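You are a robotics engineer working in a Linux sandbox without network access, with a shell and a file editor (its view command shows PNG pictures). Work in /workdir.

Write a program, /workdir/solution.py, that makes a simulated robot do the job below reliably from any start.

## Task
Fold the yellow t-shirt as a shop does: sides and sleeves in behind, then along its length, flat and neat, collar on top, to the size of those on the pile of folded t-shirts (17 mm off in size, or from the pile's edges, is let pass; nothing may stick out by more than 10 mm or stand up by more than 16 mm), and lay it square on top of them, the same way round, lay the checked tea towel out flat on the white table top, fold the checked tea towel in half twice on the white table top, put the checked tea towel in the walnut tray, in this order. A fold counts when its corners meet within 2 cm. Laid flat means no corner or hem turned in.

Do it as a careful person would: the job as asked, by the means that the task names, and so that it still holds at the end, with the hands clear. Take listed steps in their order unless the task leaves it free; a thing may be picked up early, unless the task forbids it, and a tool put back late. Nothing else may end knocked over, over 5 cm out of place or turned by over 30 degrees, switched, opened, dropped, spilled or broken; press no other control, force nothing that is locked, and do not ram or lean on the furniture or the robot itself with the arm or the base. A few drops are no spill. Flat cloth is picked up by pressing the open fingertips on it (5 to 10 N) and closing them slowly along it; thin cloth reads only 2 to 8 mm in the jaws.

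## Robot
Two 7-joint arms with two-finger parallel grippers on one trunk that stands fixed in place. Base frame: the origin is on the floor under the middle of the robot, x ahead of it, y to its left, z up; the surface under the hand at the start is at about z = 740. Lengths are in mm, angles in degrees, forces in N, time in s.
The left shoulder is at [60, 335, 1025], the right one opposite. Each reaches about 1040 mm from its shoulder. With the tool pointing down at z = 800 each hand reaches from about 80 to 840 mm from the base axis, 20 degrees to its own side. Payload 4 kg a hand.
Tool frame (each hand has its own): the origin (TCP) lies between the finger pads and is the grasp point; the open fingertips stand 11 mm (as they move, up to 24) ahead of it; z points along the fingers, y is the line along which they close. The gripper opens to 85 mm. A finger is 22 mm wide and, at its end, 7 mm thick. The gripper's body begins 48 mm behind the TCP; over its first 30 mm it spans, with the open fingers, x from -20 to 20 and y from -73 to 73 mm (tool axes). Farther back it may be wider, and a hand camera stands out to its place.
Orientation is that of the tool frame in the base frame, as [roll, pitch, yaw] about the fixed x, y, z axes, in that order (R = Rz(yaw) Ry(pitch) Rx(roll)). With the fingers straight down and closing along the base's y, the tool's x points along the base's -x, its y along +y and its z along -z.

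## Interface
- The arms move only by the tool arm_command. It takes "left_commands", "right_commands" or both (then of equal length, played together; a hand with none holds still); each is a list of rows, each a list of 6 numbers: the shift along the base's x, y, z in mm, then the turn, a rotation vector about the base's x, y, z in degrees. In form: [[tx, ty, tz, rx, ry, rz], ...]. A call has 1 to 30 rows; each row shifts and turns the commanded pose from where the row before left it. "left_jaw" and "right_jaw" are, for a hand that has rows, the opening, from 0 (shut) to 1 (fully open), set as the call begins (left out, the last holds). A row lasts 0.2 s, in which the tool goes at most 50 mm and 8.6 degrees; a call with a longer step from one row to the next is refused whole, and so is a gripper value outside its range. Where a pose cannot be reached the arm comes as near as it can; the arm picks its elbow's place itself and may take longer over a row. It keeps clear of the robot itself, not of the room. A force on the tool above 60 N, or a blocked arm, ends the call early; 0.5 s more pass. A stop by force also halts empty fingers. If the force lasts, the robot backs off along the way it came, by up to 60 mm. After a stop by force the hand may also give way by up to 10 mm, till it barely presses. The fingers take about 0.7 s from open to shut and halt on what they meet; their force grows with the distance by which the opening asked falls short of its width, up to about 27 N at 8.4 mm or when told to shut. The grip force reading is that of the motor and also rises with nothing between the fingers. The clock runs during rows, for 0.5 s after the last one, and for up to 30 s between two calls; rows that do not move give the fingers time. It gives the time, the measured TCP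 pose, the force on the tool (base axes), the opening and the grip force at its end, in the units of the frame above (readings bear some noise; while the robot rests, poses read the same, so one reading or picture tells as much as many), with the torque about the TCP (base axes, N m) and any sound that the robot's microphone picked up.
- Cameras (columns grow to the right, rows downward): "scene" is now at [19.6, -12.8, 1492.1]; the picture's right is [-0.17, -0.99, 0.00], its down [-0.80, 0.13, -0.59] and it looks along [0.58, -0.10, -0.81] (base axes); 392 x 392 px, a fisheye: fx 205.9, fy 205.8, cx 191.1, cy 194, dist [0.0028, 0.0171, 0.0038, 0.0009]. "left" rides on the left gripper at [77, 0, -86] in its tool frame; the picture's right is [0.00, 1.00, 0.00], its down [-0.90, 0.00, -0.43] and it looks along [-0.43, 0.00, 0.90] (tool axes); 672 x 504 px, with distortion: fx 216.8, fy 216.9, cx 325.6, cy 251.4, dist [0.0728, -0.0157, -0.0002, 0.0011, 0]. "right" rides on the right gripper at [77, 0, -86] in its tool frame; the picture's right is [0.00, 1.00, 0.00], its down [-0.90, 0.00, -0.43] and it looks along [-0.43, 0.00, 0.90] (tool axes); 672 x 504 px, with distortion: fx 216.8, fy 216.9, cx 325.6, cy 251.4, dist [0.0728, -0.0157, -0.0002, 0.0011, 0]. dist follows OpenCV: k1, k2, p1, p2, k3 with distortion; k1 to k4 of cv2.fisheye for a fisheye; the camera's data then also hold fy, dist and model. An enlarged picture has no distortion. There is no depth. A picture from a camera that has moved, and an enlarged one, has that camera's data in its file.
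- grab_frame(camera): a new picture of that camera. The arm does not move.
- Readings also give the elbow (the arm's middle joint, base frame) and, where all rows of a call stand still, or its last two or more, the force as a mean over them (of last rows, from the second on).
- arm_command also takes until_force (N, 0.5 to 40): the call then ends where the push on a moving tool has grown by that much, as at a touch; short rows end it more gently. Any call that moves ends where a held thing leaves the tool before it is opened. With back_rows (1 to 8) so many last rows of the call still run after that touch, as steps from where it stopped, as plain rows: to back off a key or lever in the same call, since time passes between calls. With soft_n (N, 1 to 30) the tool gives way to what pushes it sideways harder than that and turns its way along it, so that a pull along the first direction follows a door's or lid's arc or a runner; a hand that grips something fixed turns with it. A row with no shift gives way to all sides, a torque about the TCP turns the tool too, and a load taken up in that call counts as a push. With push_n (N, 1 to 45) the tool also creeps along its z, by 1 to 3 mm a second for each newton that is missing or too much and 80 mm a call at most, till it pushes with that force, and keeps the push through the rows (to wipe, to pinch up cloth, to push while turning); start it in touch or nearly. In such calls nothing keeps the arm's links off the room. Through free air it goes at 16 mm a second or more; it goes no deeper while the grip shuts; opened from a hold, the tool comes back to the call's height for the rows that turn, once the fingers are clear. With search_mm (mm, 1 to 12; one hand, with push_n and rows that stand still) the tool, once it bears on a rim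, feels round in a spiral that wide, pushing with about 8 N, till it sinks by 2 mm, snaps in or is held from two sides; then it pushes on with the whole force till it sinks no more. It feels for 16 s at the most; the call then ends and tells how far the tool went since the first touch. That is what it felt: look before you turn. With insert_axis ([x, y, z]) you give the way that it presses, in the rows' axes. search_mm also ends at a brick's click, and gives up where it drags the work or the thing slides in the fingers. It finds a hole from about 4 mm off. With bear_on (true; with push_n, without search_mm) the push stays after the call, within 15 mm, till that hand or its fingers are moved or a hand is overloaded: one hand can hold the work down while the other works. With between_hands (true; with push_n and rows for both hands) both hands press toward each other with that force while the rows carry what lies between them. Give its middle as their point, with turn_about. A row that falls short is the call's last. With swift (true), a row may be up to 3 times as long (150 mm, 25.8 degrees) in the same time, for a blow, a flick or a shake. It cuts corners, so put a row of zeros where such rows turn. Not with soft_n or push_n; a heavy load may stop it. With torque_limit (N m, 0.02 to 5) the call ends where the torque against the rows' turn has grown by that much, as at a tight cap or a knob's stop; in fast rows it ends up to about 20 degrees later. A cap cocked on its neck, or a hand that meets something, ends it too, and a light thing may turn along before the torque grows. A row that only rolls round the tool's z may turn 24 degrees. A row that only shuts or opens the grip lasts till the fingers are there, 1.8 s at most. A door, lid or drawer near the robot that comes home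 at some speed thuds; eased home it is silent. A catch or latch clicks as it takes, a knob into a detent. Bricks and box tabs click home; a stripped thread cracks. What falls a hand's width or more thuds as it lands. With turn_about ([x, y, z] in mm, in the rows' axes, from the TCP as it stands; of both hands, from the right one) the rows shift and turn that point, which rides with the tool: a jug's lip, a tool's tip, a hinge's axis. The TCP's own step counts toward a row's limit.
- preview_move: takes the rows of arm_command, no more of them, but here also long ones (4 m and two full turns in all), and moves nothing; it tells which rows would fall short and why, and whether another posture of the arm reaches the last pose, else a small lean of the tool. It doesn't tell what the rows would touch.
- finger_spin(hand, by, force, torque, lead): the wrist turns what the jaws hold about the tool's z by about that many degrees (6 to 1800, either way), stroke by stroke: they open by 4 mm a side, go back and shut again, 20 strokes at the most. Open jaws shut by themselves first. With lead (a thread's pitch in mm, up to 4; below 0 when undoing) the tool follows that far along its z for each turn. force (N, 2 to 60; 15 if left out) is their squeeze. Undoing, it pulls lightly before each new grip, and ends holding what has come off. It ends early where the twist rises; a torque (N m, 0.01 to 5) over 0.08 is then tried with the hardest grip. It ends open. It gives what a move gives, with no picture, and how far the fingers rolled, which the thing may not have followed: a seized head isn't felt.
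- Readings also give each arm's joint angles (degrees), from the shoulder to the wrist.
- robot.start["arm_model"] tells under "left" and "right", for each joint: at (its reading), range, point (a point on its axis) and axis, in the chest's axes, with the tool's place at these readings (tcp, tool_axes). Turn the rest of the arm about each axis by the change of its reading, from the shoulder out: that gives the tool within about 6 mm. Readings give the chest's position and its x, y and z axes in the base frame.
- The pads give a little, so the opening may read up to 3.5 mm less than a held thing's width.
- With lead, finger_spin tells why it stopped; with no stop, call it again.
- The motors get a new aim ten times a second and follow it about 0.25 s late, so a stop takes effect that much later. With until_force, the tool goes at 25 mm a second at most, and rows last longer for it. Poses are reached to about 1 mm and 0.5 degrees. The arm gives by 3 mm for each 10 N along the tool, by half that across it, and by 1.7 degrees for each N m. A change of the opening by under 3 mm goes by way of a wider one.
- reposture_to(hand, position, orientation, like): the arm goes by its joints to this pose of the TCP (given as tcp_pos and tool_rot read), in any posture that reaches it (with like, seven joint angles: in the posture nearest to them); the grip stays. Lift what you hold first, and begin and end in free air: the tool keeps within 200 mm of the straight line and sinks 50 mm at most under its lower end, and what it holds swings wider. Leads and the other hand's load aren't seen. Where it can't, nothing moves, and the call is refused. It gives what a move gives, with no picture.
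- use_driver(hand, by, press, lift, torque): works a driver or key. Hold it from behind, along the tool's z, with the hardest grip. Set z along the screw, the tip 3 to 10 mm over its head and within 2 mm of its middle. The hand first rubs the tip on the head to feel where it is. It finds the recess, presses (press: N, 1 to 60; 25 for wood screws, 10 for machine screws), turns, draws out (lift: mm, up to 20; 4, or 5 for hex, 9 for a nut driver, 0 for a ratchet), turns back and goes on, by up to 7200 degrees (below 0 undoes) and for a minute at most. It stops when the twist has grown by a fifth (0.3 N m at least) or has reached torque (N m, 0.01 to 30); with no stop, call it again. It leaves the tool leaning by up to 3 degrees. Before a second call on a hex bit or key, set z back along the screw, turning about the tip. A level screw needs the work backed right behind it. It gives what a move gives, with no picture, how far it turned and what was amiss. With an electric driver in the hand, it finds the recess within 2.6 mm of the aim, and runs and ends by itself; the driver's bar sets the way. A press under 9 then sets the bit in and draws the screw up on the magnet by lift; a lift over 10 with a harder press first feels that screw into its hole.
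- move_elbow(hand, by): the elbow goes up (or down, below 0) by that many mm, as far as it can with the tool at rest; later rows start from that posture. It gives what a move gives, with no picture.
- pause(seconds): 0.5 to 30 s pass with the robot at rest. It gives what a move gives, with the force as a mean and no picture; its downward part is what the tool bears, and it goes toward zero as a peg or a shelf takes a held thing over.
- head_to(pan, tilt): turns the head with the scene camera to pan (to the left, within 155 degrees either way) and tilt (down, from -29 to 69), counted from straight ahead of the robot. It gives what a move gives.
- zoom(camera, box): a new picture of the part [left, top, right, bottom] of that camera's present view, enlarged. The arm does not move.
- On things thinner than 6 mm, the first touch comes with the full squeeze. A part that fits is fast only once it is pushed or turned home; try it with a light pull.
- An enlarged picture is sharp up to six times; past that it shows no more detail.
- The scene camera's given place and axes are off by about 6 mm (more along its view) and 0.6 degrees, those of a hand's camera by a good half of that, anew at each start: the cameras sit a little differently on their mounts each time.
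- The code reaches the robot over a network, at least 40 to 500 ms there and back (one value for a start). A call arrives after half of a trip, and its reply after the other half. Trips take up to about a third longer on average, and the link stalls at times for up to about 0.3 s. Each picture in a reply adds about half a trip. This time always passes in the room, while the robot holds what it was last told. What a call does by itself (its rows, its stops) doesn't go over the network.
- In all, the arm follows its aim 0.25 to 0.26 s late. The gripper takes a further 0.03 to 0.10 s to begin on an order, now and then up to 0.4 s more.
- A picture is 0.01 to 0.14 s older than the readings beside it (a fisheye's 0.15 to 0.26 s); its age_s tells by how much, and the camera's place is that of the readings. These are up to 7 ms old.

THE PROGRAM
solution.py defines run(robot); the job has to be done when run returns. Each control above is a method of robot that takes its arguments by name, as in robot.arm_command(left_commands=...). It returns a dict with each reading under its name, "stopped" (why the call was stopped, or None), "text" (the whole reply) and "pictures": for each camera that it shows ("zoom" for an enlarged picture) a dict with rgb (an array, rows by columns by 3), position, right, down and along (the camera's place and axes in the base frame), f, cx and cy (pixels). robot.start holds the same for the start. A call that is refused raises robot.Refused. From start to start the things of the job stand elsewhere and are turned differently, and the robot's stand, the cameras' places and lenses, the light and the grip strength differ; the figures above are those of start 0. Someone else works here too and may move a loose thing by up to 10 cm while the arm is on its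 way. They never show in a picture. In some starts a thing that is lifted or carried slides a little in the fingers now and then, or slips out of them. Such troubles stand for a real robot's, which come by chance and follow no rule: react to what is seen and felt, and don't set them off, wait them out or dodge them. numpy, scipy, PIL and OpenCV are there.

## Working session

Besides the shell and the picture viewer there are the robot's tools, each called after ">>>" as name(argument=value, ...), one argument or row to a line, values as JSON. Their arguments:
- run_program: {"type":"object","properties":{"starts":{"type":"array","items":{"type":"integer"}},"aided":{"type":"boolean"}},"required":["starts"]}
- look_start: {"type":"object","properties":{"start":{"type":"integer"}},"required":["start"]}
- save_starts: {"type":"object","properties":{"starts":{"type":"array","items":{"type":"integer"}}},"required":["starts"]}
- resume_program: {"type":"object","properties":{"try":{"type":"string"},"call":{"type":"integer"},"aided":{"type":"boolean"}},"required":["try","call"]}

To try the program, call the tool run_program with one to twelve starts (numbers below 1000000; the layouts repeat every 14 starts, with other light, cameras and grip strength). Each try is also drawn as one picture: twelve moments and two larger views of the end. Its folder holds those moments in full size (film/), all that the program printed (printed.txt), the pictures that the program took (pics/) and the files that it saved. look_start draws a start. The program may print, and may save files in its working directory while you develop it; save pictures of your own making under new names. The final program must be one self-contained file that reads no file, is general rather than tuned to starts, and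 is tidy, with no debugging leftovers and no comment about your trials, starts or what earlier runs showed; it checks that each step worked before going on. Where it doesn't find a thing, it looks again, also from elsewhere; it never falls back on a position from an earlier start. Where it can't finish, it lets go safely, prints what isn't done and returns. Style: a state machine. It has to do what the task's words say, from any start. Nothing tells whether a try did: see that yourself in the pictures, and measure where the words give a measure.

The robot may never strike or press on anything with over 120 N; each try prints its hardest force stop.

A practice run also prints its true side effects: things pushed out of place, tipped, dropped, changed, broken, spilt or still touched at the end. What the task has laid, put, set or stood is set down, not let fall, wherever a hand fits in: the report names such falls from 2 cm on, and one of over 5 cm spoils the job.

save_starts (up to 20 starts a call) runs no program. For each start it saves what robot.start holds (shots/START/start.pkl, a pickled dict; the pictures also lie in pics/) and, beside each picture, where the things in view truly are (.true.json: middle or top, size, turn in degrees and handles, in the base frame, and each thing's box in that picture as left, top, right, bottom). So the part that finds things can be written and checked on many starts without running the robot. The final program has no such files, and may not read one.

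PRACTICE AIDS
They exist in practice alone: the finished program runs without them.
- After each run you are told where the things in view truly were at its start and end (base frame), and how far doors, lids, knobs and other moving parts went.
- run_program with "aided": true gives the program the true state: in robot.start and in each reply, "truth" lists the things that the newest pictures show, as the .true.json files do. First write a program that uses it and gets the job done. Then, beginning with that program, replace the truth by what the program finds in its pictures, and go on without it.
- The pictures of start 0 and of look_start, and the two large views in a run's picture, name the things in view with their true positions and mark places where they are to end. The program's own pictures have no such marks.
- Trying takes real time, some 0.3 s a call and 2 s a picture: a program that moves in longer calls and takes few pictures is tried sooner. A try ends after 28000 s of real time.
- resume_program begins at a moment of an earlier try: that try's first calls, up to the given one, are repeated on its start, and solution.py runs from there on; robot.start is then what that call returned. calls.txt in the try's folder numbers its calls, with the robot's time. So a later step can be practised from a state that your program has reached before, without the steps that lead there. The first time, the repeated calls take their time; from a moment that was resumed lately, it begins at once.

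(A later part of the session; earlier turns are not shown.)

View /workdir/viz/m.jpg

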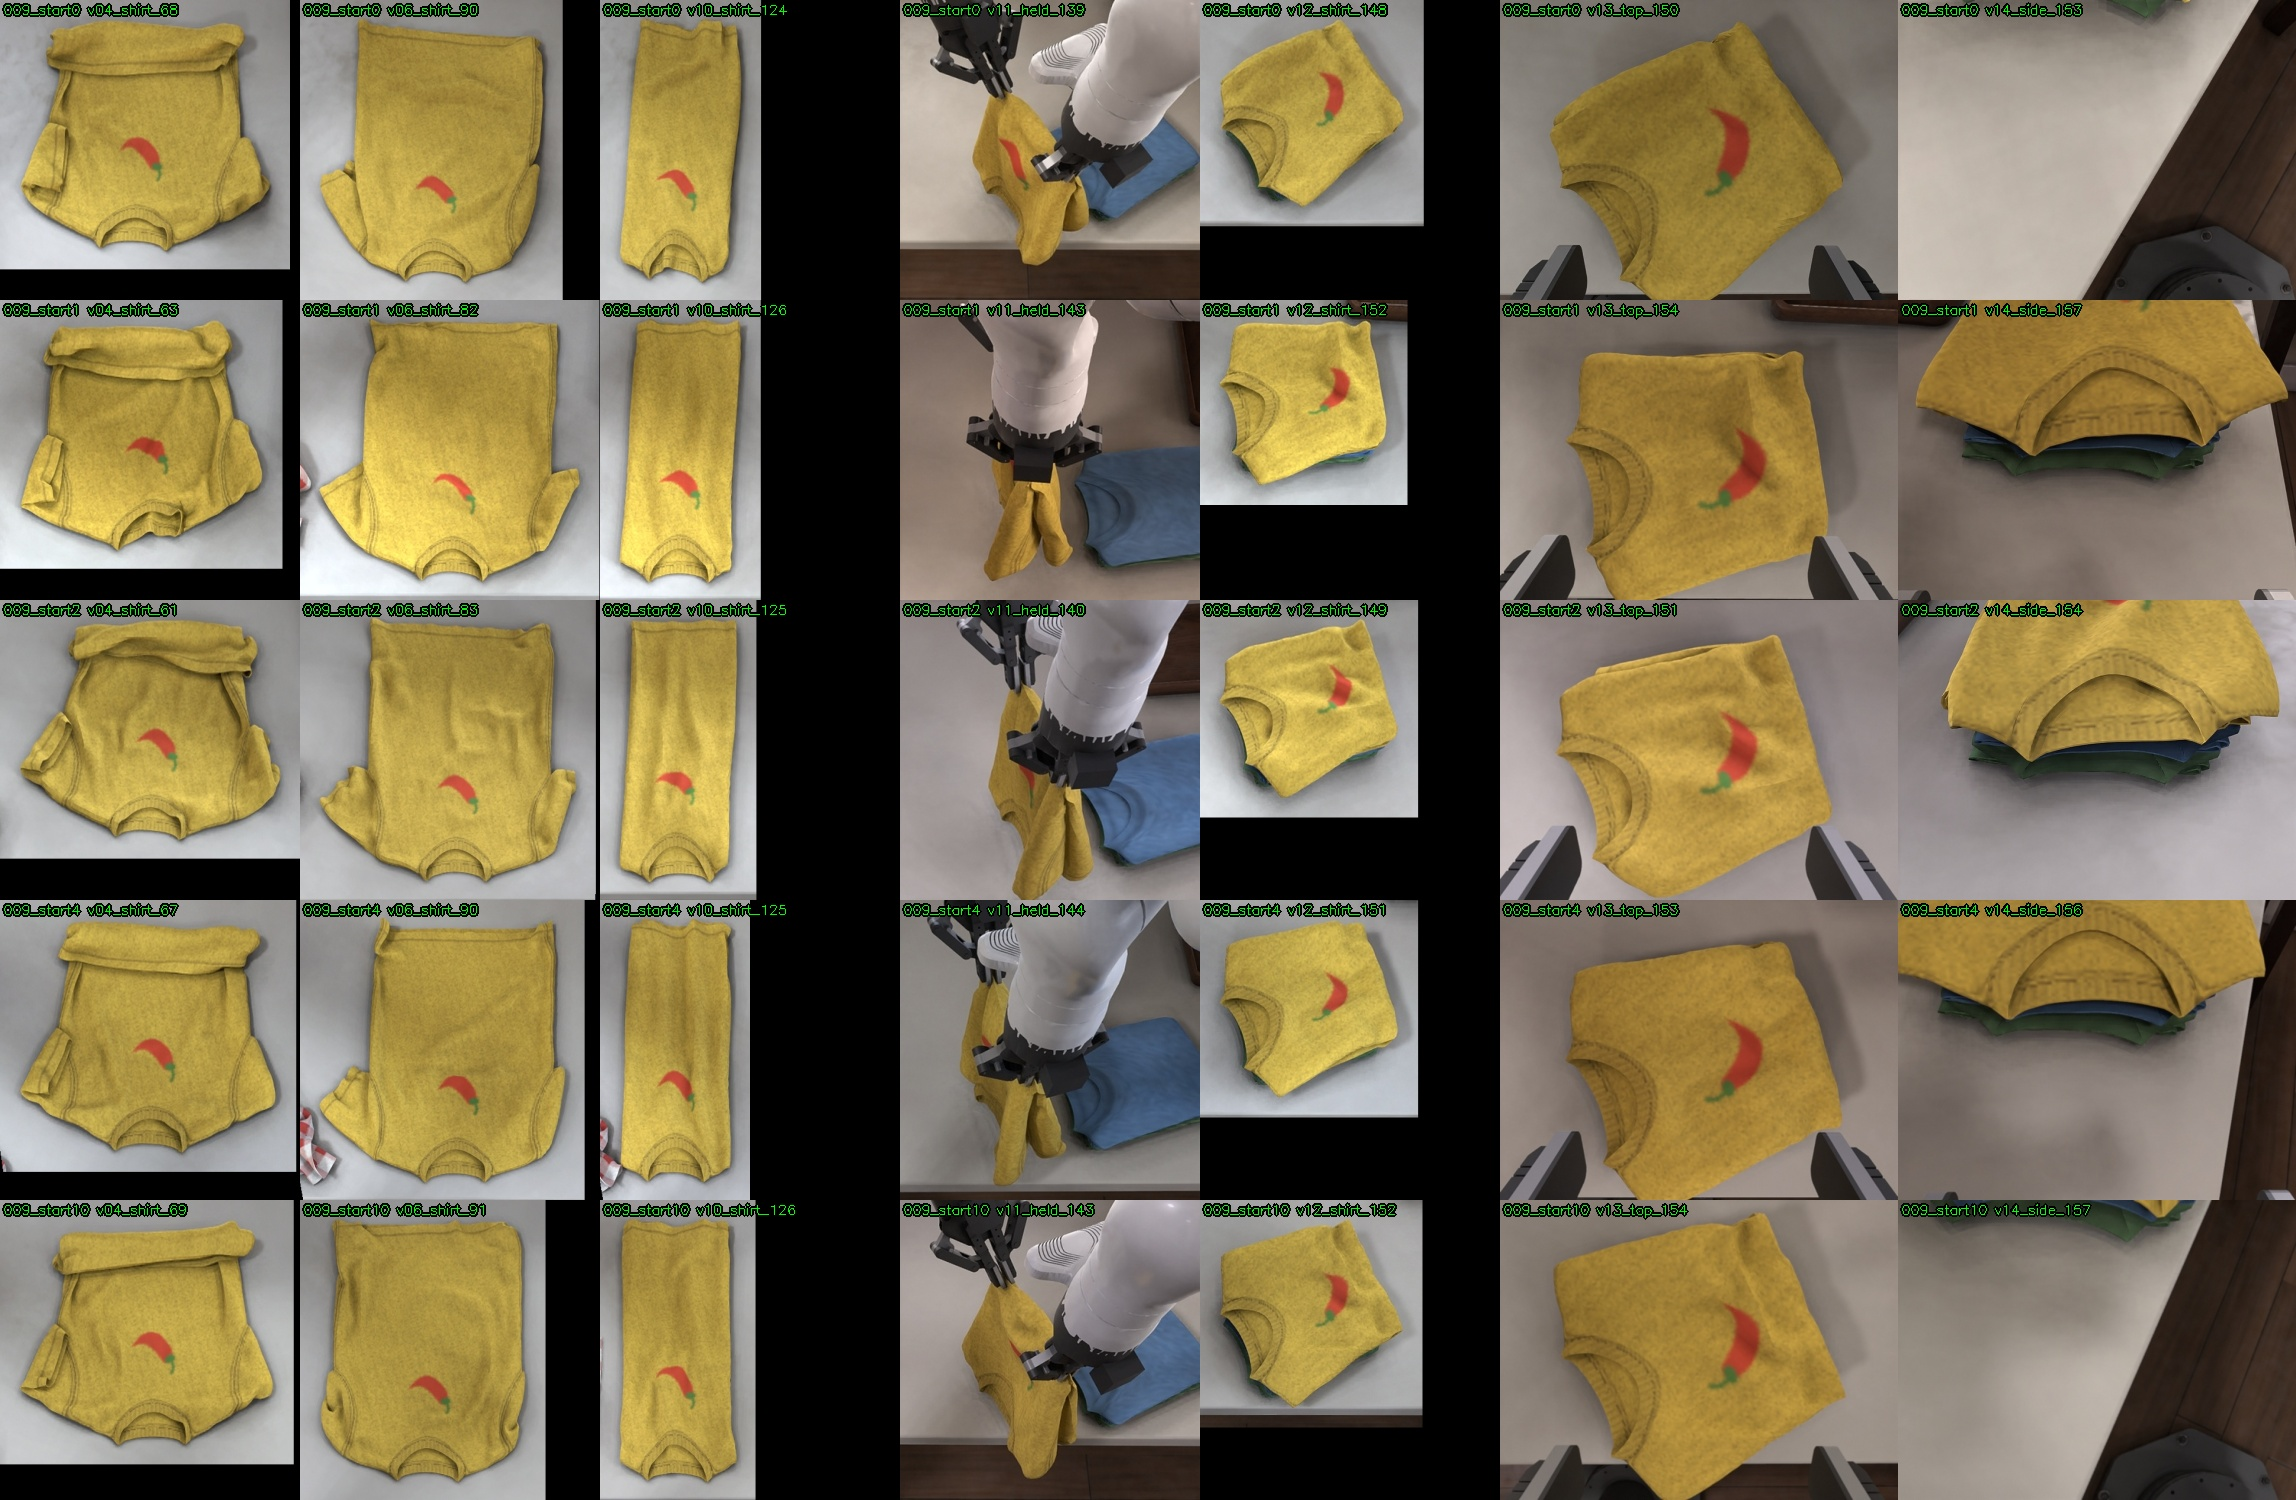

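```bash
cd /workdir && wc -l src/*.py dev/*.py && cat build.sh
```

```text
    89 src/a_geometry.py
   319 src/b_motion.py
   268 src/c_vision.py
    86 src/d_towel_vision.py
    63 src/e_shirt_vision.py
   304 src/f_handling.py
    57 dev/common.py
    61 dev/e1.py
   104 dev/e2.py
    81 dev/e3.py
    95 dev/e4.py
    26 dev/e5.py
    72 dev/e6.py
    30 dev/fake.py
    22 dev/fake2.py
    39 dev/fake3.py
    25 dev/grips.py
    46 dev/harness.py
    76 dev/lib0.py
    24 dev/off.py
    23 dev/t1.py
     9 dev/t2.py
    19 dev/t3.py
    11 dev/t4.py
  1949 total
#!/bin/bash
cd /workdir
if [ "$1" = final ]; then cat src/*.py > solution.py; else cat src/*.py dev/harness.py "$@" > solution.py; fi
python3 -c "import solution" && wc -l solution.py; date
```

```bash
cd /workdir && cat src/a_geometry.py src/b_motion.py
```

```text
"""Fold a crumpled t-shirt onto its pile; spread a tea towel, fold it and put it in a tray."""
import itertools

import cv2
import numpy as np
from scipy import ndimage, optimize
from scipy.spatial import cKDTree
from scipy.spatial.transform import Rotation

HANDS = ("left", "right")
SIDE = {"left": 1.0, "right": -1.0}
TABLE_DEPTH = 690.0
CHECK = 21.0
TOWEL_SIZE = np.array([436.0, 294.0])
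TRAY_HEIGHT, TRAY_FLOOR = 30.0, 6.0


class Setback(Exception):
    """A step did not work; the state machine lets go, looks again and retries."""


# ---------------------------------------------------------------- plane geometry

def norm(v):
    return np.linalg.norm(v, axis=-1)


def unit(v):
    v = np.asarray(v, float)
    return v / (norm(v)[..., None] + 1e-9)


def ray(degrees):
    a = np.radians(degrees)
    return np.stack([np.cos(a), np.sin(a)], axis=-1)


def heading(v):
    v = np.asarray(v, float)
    return np.degrees(np.arctan2(v[..., 1], v[..., 0]))


def wrap(degrees, period=360.0):
    return (degrees + period / 2) % period - period / 2


def left_of(v):
    return np.stack([-v[..., 1], v[..., 0]], axis=-1)


class Frame:
    """A place and a heading on the table."""

    def __init__(self, origin, angle):
        self.origin = np.array(origin[:2], float)
        self.angle = float(angle)
        self.axes = np.array([ray(self.angle), ray(self.angle + 90)])

    def world(self, points):
        return self.origin + np.asarray(points, float) @ self.axes

    def local(self, points):
        return (np.asarray(points, float) - self.origin) @ self.axes.T


class Box(Frame):
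    """A rectangle on the table; size[0] runs along its heading."""

    def __init__(self, origin, angle, size):
        super().__init__(origin, angle)
        self.size = np.array(size, float)

    def corners(self, margin=0.0):
        signs = np.array([[1, 1], [-1, 1], [-1, -1], [1, -1]])
        return self.world(signs * (self.size / 2 + margin))

    def beyond(self, points):
        """How far points lie outside the rectangle (negative inside)."""
        return (np.abs(self.local(points)) - self.size / 2).max(axis=-1)


def resample(polygon, step):
    """Evenly spaced points round a closed polygon."""
    loop = np.vstack([polygon, polygon[:1]])
    arc = np.r_[0, np.cumsum(norm(np.diff(loop, axis=0)))]
    at = np.linspace(0, arc[-1], max(8, round(arc[-1] / step)), endpoint=False)
    return np.c_[np.interp(at, arc, loop[:, 0]), np.interp(at, arc, loop[:, 1])]


# ---------------------------------------------------------------- arms
# A hand pose is [x, y, height, yaw, lean_x, lean_y]: the middle of the shut fingertips,
# their lowest point's height over the table, the heading of the camera's side, and the
# angle by which the fingers lean from straight down toward x and y.

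SHOULDER = {hand: np.array([60.0, 335.0 * SIDE[hand], 1025.0]) for hand in HANDS}
UPPER_ARM, FOREARM, WRIST_TO_TIP, TCP_TO_TIP = 421.0, 314.0, 334.0, 24.0
MIN_STRETCH, MAX_STRETCH, MAX_WRIST_BEND = 300.0, 712.0, 108.0
MAX_LEAN, MAX_LEAN_BACK = 50.0, 35.0
FULL_OPENING = 85.0
ROW_MM, ROW_DEG = 49.0, 8.4
EMPTY_JAWS, FIRM_GRIP = 0.9, 14.0
ARM_GAP = 14.0
HAND_SPHERES = np.array([[0, 0, -15, 22], [0, 35, -75, 35], [0, -35, -75, 35], [0, 0, -140, 45], [0, 0, -200, 48],
                         [0, 0, -265, 50], [80, 0, -115, 32], [60, 0, -190, 45], [-40, 0, -105, 28]])
SPHERE_RADII = np.r_[HAND_SPHERES[:, 3], [58] * 7]


def pose(xy, height, yaw, lean=(0.0, 0.0)):
    return np.array([xy[0], xy[1], height, yaw, lean[0], lean[1]], float)


def raised(p, by):
    return p + [0, 0, by, 0, 0, 0]


def pointing(lean):
    """Direction of the fingers for a lean."""
    a = np.radians(norm(lean))[..., None]
    return np.concatenate([unit(lean) * np.sin(a), -np.cos(a)], axis=-1)


def lean_rotation(lean):
    return Rotation.from_rotvec([lean[1], -lean[0], 0], degrees=True)


def tool_rotation(p):
    return lean_rotation(p[4:]) * Rotation.from_euler("xyz", [180, 0, p[3]], degrees=True)


def finger_dip(axes, opening=0.0):
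    """How far the lowest corner of a finger lies under the middle of the shut tips."""
    return 11 * abs(axes[2, 0]) + (opening / 2 + 7) * abs(axes[2, 1])


def finger_retreat(opening):
    """How far the fingertips draw back as the jaws open."""
    return max(0.0, 56.5 - np.sqrt(57.15 ** 2 - (opening / 2 - 5) ** 2))


class Arms:
    """Moves the fingertips of both hands along paths of hand poses."""

    def __init__(self, robot):
        self.robot = robot
        self.reading = robot.start
        self.table_z = 740.0
        self.at = {hand: np.zeros(6) for hand in HANDS}
        self.jaws = dict.fromkeys(HANDS, FULL_OPENING)
        self.sync()

    # -- readings

    def call(self, name, **arguments):
        try:
            reply = getattr(self.robot, name)(**arguments)
        except self.robot.Refused as refusal:
            raise Setback(f"{name} was refused: {refusal}") from refusal
        if "left_tcp_pos" in reply:
            self.reading = reply
        return reply

    def measured(self, hand):
        """Middle of the shut fingertips and the tool's rotation, as read."""
        turn = Rotation.from_euler("xyz", self.reading[hand + "_tool_rot"], degrees=True)
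        return self.reading[hand + "_tcp_pos"] + turn.apply([0, 0, TCP_TO_TIP]), turn

    def sync(self, hands=HANDS):
        for hand in hands:
            tip, turn = self.measured(hand)
            axes = turn.as_matrix()
            lean = unit(axes[:2, 2]) * np.degrees(np.arccos(np.clip(-axes[2, 2], -1, 1)))
            yaw = heading((lean_rotation(lean).inv() * turn).apply([1, 0, 0]))
            roll = -SIDE[hand] * self.reading[hand + "_joint angles"][6]
            near = heading(tip - SHOULDER[hand]) + roll
            height = tip[2] - finger_dip(axes) - self.table_z
            self.at[hand] = pose(tip, height, near + wrap(yaw - near), lean)

    def width(self, hand):
        return self.reading[hand + "_gripper_width"]

    def force(self, hand):
        return np.array(self.reading.get(hand + "_mean force", self.reading[hand + "_contact_force"]))

    def holds(self, hand):
        return EMPTY_JAWS < self.width(hand) and self.jaws[hand] == 0

    # -- a rough model of the arm, elbow up

    def posture(self, hand, p, lean):
        """Elbow, wrist and whether the arm reaches, for one or many leans."""
        fingers = pointing(lean)
        wrist = p[:3] + [0, 0, self.table_z] - WRIST_TO_TIP * fingers
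        span = norm(wrist - SHOULDER[hand])[..., None]
        out = (wrist - SHOULDER[hand]) / span
        up = unit([0, 0, 1] - out * out[..., 2:])
        along = np.minimum((span ** 2 + UPPER_ARM ** 2 - FOREARM ** 2) / (2 * span), UPPER_ARM)
        elbow = SHOULDER[hand] + out * along + up * np.sqrt(UPPER_ARM ** 2 - along ** 2)
        bend = (unit(wrist - elbow) * fingers).sum(axis=-1)
        fits = (span[..., 0] <= MAX_STRETCH) & (norm((wrist - SHOULDER[hand])[..., :2]) >= MIN_STRETCH)
        return elbow, wrist, fits & (bend >= np.cos(np.radians(MAX_WRIST_BEND)))

    def within_reach(self, hand, p):
        """The pose, leaning to or from the shoulder as much as the reach needs."""
        extra = np.arange(-70, 95, 0.5)
        leans = p[4:] + extra[:, None] * unit(p[:2] - SHOULDER[hand][:2])
        reaches = self.posture(hand, p, leans)[2]
        return np.r_[p[:4], leans[np.where(reaches, abs(extra), 200 + abs(extra - 60)).argmin()]]

    def spheres(self, hand, p):
        """Centres of the spheres that enclose a hand and its forearm."""
        elbow, wrist, _ = self.posture(hand, p, p[4:])
        on_tool = tool_rotation(p).apply(HAND_SPHERES[:, :3]) + p[:3] + [0, 0, self.table_z]
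        return np.vstack([on_tool, np.linspace(wrist, elbow, len(SPHERE_RADII) - len(on_tool))])

    # -- moving

    def tcp(self, p):
        turn = tool_rotation(p)
        axes = turn.as_matrix()
        return p[:3] + [0, 0, self.table_z + finger_dip(axes)] - TCP_TO_TIP * axes[:, 2], turn

    def row(self, a, b):
        (from_place, from_turn), (to_place, to_turn) = self.tcp(a), self.tcp(b)
        return np.r_[to_place - from_place, (to_turn * from_turn.inv()).as_rotvec(degrees=True)]

    def rows(self, path, hands, scale=1.0):
        """Rows for a path: a list of {hand: pose, "step": mm a row}. Also its last poses."""
        rows = {hand: [] for hand in hands}
        aim = {hand: self.at[hand] for hand in hands}
        now = dict(aim)
        for way in path:
            goal = {hand: way.get(hand, aim[hand]) for hand in hands}
            travel = max(norm(goal[hand][:3] - aim[hand][:3]) for hand in hands)
            count = max(1, int(np.ceil(travel / way.get("step", ROW_MM * scale))))
            for _ in range(6):
                poses = {hand: [now[hand]] + [self.within_reach(hand, p) for p in
                                              np.linspace(aim[hand], goal[hand], count + 1)[1:]]
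                         for hand in hands}
                steps = np.array([[self.row(a, b) for a, b in itertools.pairwise(poses[hand])]
                                  for hand in hands])
                load = np.maximum(norm(steps[..., :3]) / ROW_MM, norm(steps[..., 3:]) / ROW_DEG)
                load = load.max(axis=0) / scale
                if np.median(load) <= 1:
                    break
                count = int(np.ceil(count * np.median(load) * 1.02))
            for hand, of_hand in zip(hands, steps):
                for step, parts in zip(of_hand, np.maximum(1, np.ceil(load)).astype(int)):
                    rows[hand] += [(step / parts).tolist()] * parts
            aim, now = goal, {hand: poses[hand][-1] for hand in hands}
        return rows, now

    def move(self, *path, jaws=None, rest=0, **options):
        """Follow a path, then rest for some rows. jaws: {hand: opening in mm}, set first."""
        jaws = jaws or {}
        self.jaws.update(jaws)
        hands = [hand for hand in HANDS if hand in jaws or any(hand in way for way in path)]
        rows, end = self.rows(path, hands, 2.9 if options.get("swift") else 1.0)
        rows = {hand: rows[hand] + [[0.0] * 6] * rest for hand in hands}
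        openings = {hand + "_jaw": float(np.clip(w / FULL_OPENING, 0, 1)) for hand, w in jaws.items()}
        for first in range(0, len(rows[hands[0]]), 30):
            commands = {hand + "_commands": rows[hand][first:first + 30] for hand in hands}
            reply = self.call("arm_command", **commands, **openings, **options)
            openings = {}
            fell_short = "out of reach" in reply["text"]
            if reply["stopped"] or fell_short:
                self.sync(hands)
                if "until_force" in options and not fell_short:
                    return reply
                if path and "left the tool" in reply["text"] and all(self.jaws[hand] for hand in hands):
                    return self.move(path[-1], rest=1, **options)
                raise Setback(reply["stopped"] or "a hand fell short of its path")
        self.at.update(end)
        if "push_n" in options:
            self.sync(hands)
        return self.reading

    def can_follow(self, path):
        hands = [hand for hand in HANDS if any(hand in way for way in path)]
        coarse = [{hand: way[hand] for hand in hands if hand in way} for way in path]
        for scale in (4, 8, 16):
            rows, _ = self.rows(coarse, hands, scale)
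            if len(rows[hands[0]]) <= 30:
                break
        reply = self.call("preview_move", **{hand + "_commands": rows[hand][:30] for hand in hands})
        return "fall short" not in reply["text"]

    def rest_pose(self, hand):
        return pose([380, 520 * SIDE[hand]], 260, 0)

    def reset_posture(self, hand):
        """Go by the joints to the resting pose, with the wrist in the middle of its range."""
        place, turn = self.tcp(self.rest_pose(hand))
        self.call("reposture_to", hand=hand, position=place.tolist(),
                  orientation=turn.as_euler("xyz", degrees=True).tolist(),
                  like=[-30, 12, 0, 102, 0, 66, 30])
        self.sync([hand])

    def withdraw(self, hands=HANDS):
        """Take the hands up and out of the head camera's view."""
        away = [hand for hand in hands if norm(self.at[hand] - self.rest_pose(hand)) > 8]
        if away:
            self.move({hand: raised(self.at[hand], max(0, 130 - self.at[hand][2])) for hand in away},
                      {hand: self.rest_pose(hand) for hand in away})
        for hand in away:
            elbow = self.posture(hand, self.at[hand], self.at[hand][4:])[0]
            joints = self.reading[hand + "_joint angles"]
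            if norm(elbow - self.reading[hand + "_elbow"]) > 70 or abs(joints[2]) > 60 or joints[5] < 0:
                self.reset_posture(hand)

    # -- choosing hands and wrist angles

    def variants(self, hand, track, slack):
        """(cost, track, spheres) for the ways a hand can pinch at track[0] and follow the rest."""
        found = []
        tilts = np.arange(-MAX_LEAN_BACK, MAX_LEAN + 1)
        for twist, half_turns in itertools.product({0, slack / 2, -slack / 2, slack, -slack}, range(-3, 4)):
            turned = np.array(track) + [0, 0, 0, twist + 180 * half_turns, 0, 0]
            roll = np.abs(turned[:, 3] - heading(turned[:, :2] - SHOULDER[hand][:2])).max()
            camera = ray(turned[0, 3])
            possible = tilts[self.posture(hand, turned[0], tilts[:, None] * camera)[2]]
            for extra in (0, 15, -15, 30) if roll <= 160 and len(possible) else ():
                tilted = turned + pose((0, 0), 0, 0, extra * camera)
                tilted[0, 4:] = possible[np.abs(possible - tilted[0, 4:] @ camera).argmin()] * camera
                forward = tilted[:, 4:] @ camera
                tilted[:, 4:] += (np.clip(forward, -MAX_LEAN_BACK, MAX_LEAN) - forward)[:, None] * camera
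                forced = [norm(self.within_reach(hand, tilted[i]) - turned[i]) for i in (0, -1)]
                cost = 0.5 * abs(twist) + forced[0] + 0.7 * forced[1] + 0.05 * roll + max(0, roll - 125)
                found.append((cost + 0.1 * abs(extra), tilted))
        return [(cost, track, np.array([self.spheres(hand, self.within_reach(hand, p)) for p in track]))
                for cost, track in sorted(found, key=lambda variant: variant[0])[:20]]

    def plans(self, tracks, slack=20.0, orders=None):
        """(cost, {hand: track}) for one or two equally long tracks, cheapest first."""
        found = []
        for order in orders or itertools.permutations(HANDS, len(tracks)):
            options = [self.variants(hand, track, slack) for hand, track in zip(order, tracks)]
            for choice in itertools.product(*options):
                costs, chosen, spheres = zip(*choice)
                gap = np.inf
                if len(choice) == 2:
                    apart = norm(spheres[0][:, :, None] - spheres[1][:, None])
                    gap = (apart - SPHERE_RADII[:, None] - SPHERE_RADII).min()
                if gap >= ARM_GAP:
                    found.append((sum(costs) + 0.5 * max(0, 50 - gap), dict(zip(order, chosen))))
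        return sorted(found, key=lambda plan: plan[0])

    def first_workable(self, plans):
        """The cheapest of the (cost, plan) that the robot says it can follow."""
        ranked = sorted(plans, key=lambda plan: plan[0])
        for _, plan in (ranked[rank] for rank in (0, 1, 2, 4, 7, 12, 20, 35, 60, 100) if rank < len(ranked)):
            if self.can_follow([{hand: raised(plan[hand][0], 110) for hand in plan}] + as_path(plan)):
                return plan
        raise Setback("no way to reach that")

    def choose(self, tracks, slack=20.0):
        return self.first_workable(self.plans(tracks, slack))

    # -- cloth

    def hover(self, poses, opening, height=110.0):
        self.move({hand: raised(p, height) for hand, p in poses.items()}, jaws=dict.fromkeys(poses, opening))

    def pinch(self, poses, opening=36.0, press=7.0):
        """Press the open fingertips on the cloth and shut them along it; an empty hand tries wider."""
        for wider in (0, 8, 16):
            drop = finger_retreat(opening + wider)
            self.move({hand: raised(p, 14 - drop) for hand, p in poses.items()},
                      {hand: raised(p, 2 - drop) for hand, p in poses.items()})
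            for _ in range(4):
                self.move({hand: self.at[hand] for hand in poses}, rest=2, push_n=press)
                if min(self.force(hand)[2] for hand in poses) > 0.4 * press:
                    break
            self.shut(poses, press)
            poses = {hand: p for hand, p in poses.items() if not self.holds(hand)}
            if not poses:
                return
            self.move({hand: raised(p, 16) for hand, p in poses.items()},
                      jaws=dict.fromkeys(poses, opening + wider + 8), rest=1)
        self.check_hold(poses)

    def shut(self, hands, press):
        self.move(jaws=dict.fromkeys(hands, 0), rest=1, push_n=press)
        for _ in range(2):
            weak = [hand for hand in hands if self.reading[hand + "_finger_force"] < FIRM_GRIP]
            for opening in (3.2, 0) if weak else ():
                self.move(jaws=dict.fromkeys(weak, opening), rest=1)

    def check_hold(self, hands):
        for hand in hands:
            if not self.holds(hand):
                raise Setback(f"the {hand} hand is empty")

    def let_go(self, hands, opening=30.0, away=None, rise=12.0):
        """Open the jaws and draw the fingers out, shifting by away[hand] on the way up."""
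        away = away or {}
        axes = {hand: tool_rotation(self.at[hand]).as_matrix() for hand in hands}
        self.move({hand: raised(self.at[hand], finger_dip(axes[hand], opening) - finger_dip(axes[hand]))
                   for hand in hands}, jaws=dict.fromkeys(hands, opening), rest=1)
        out = {hand: self.at[hand] + pose(away.get(hand, (0, 0)), rise, 0) for hand in hands}
        self.move({**out, "step": 20}, {hand: raised(p, 80) for hand, p in out.items()})


def as_path(plan, first=0, last=None, **extra):
    """The waypoints of a plan as a path."""
    count = len(next(iter(plan.values())))
    return [{**{hand: track[i] for hand, track in plan.items()}, **extra} for i in range(count)[first:last]]
```

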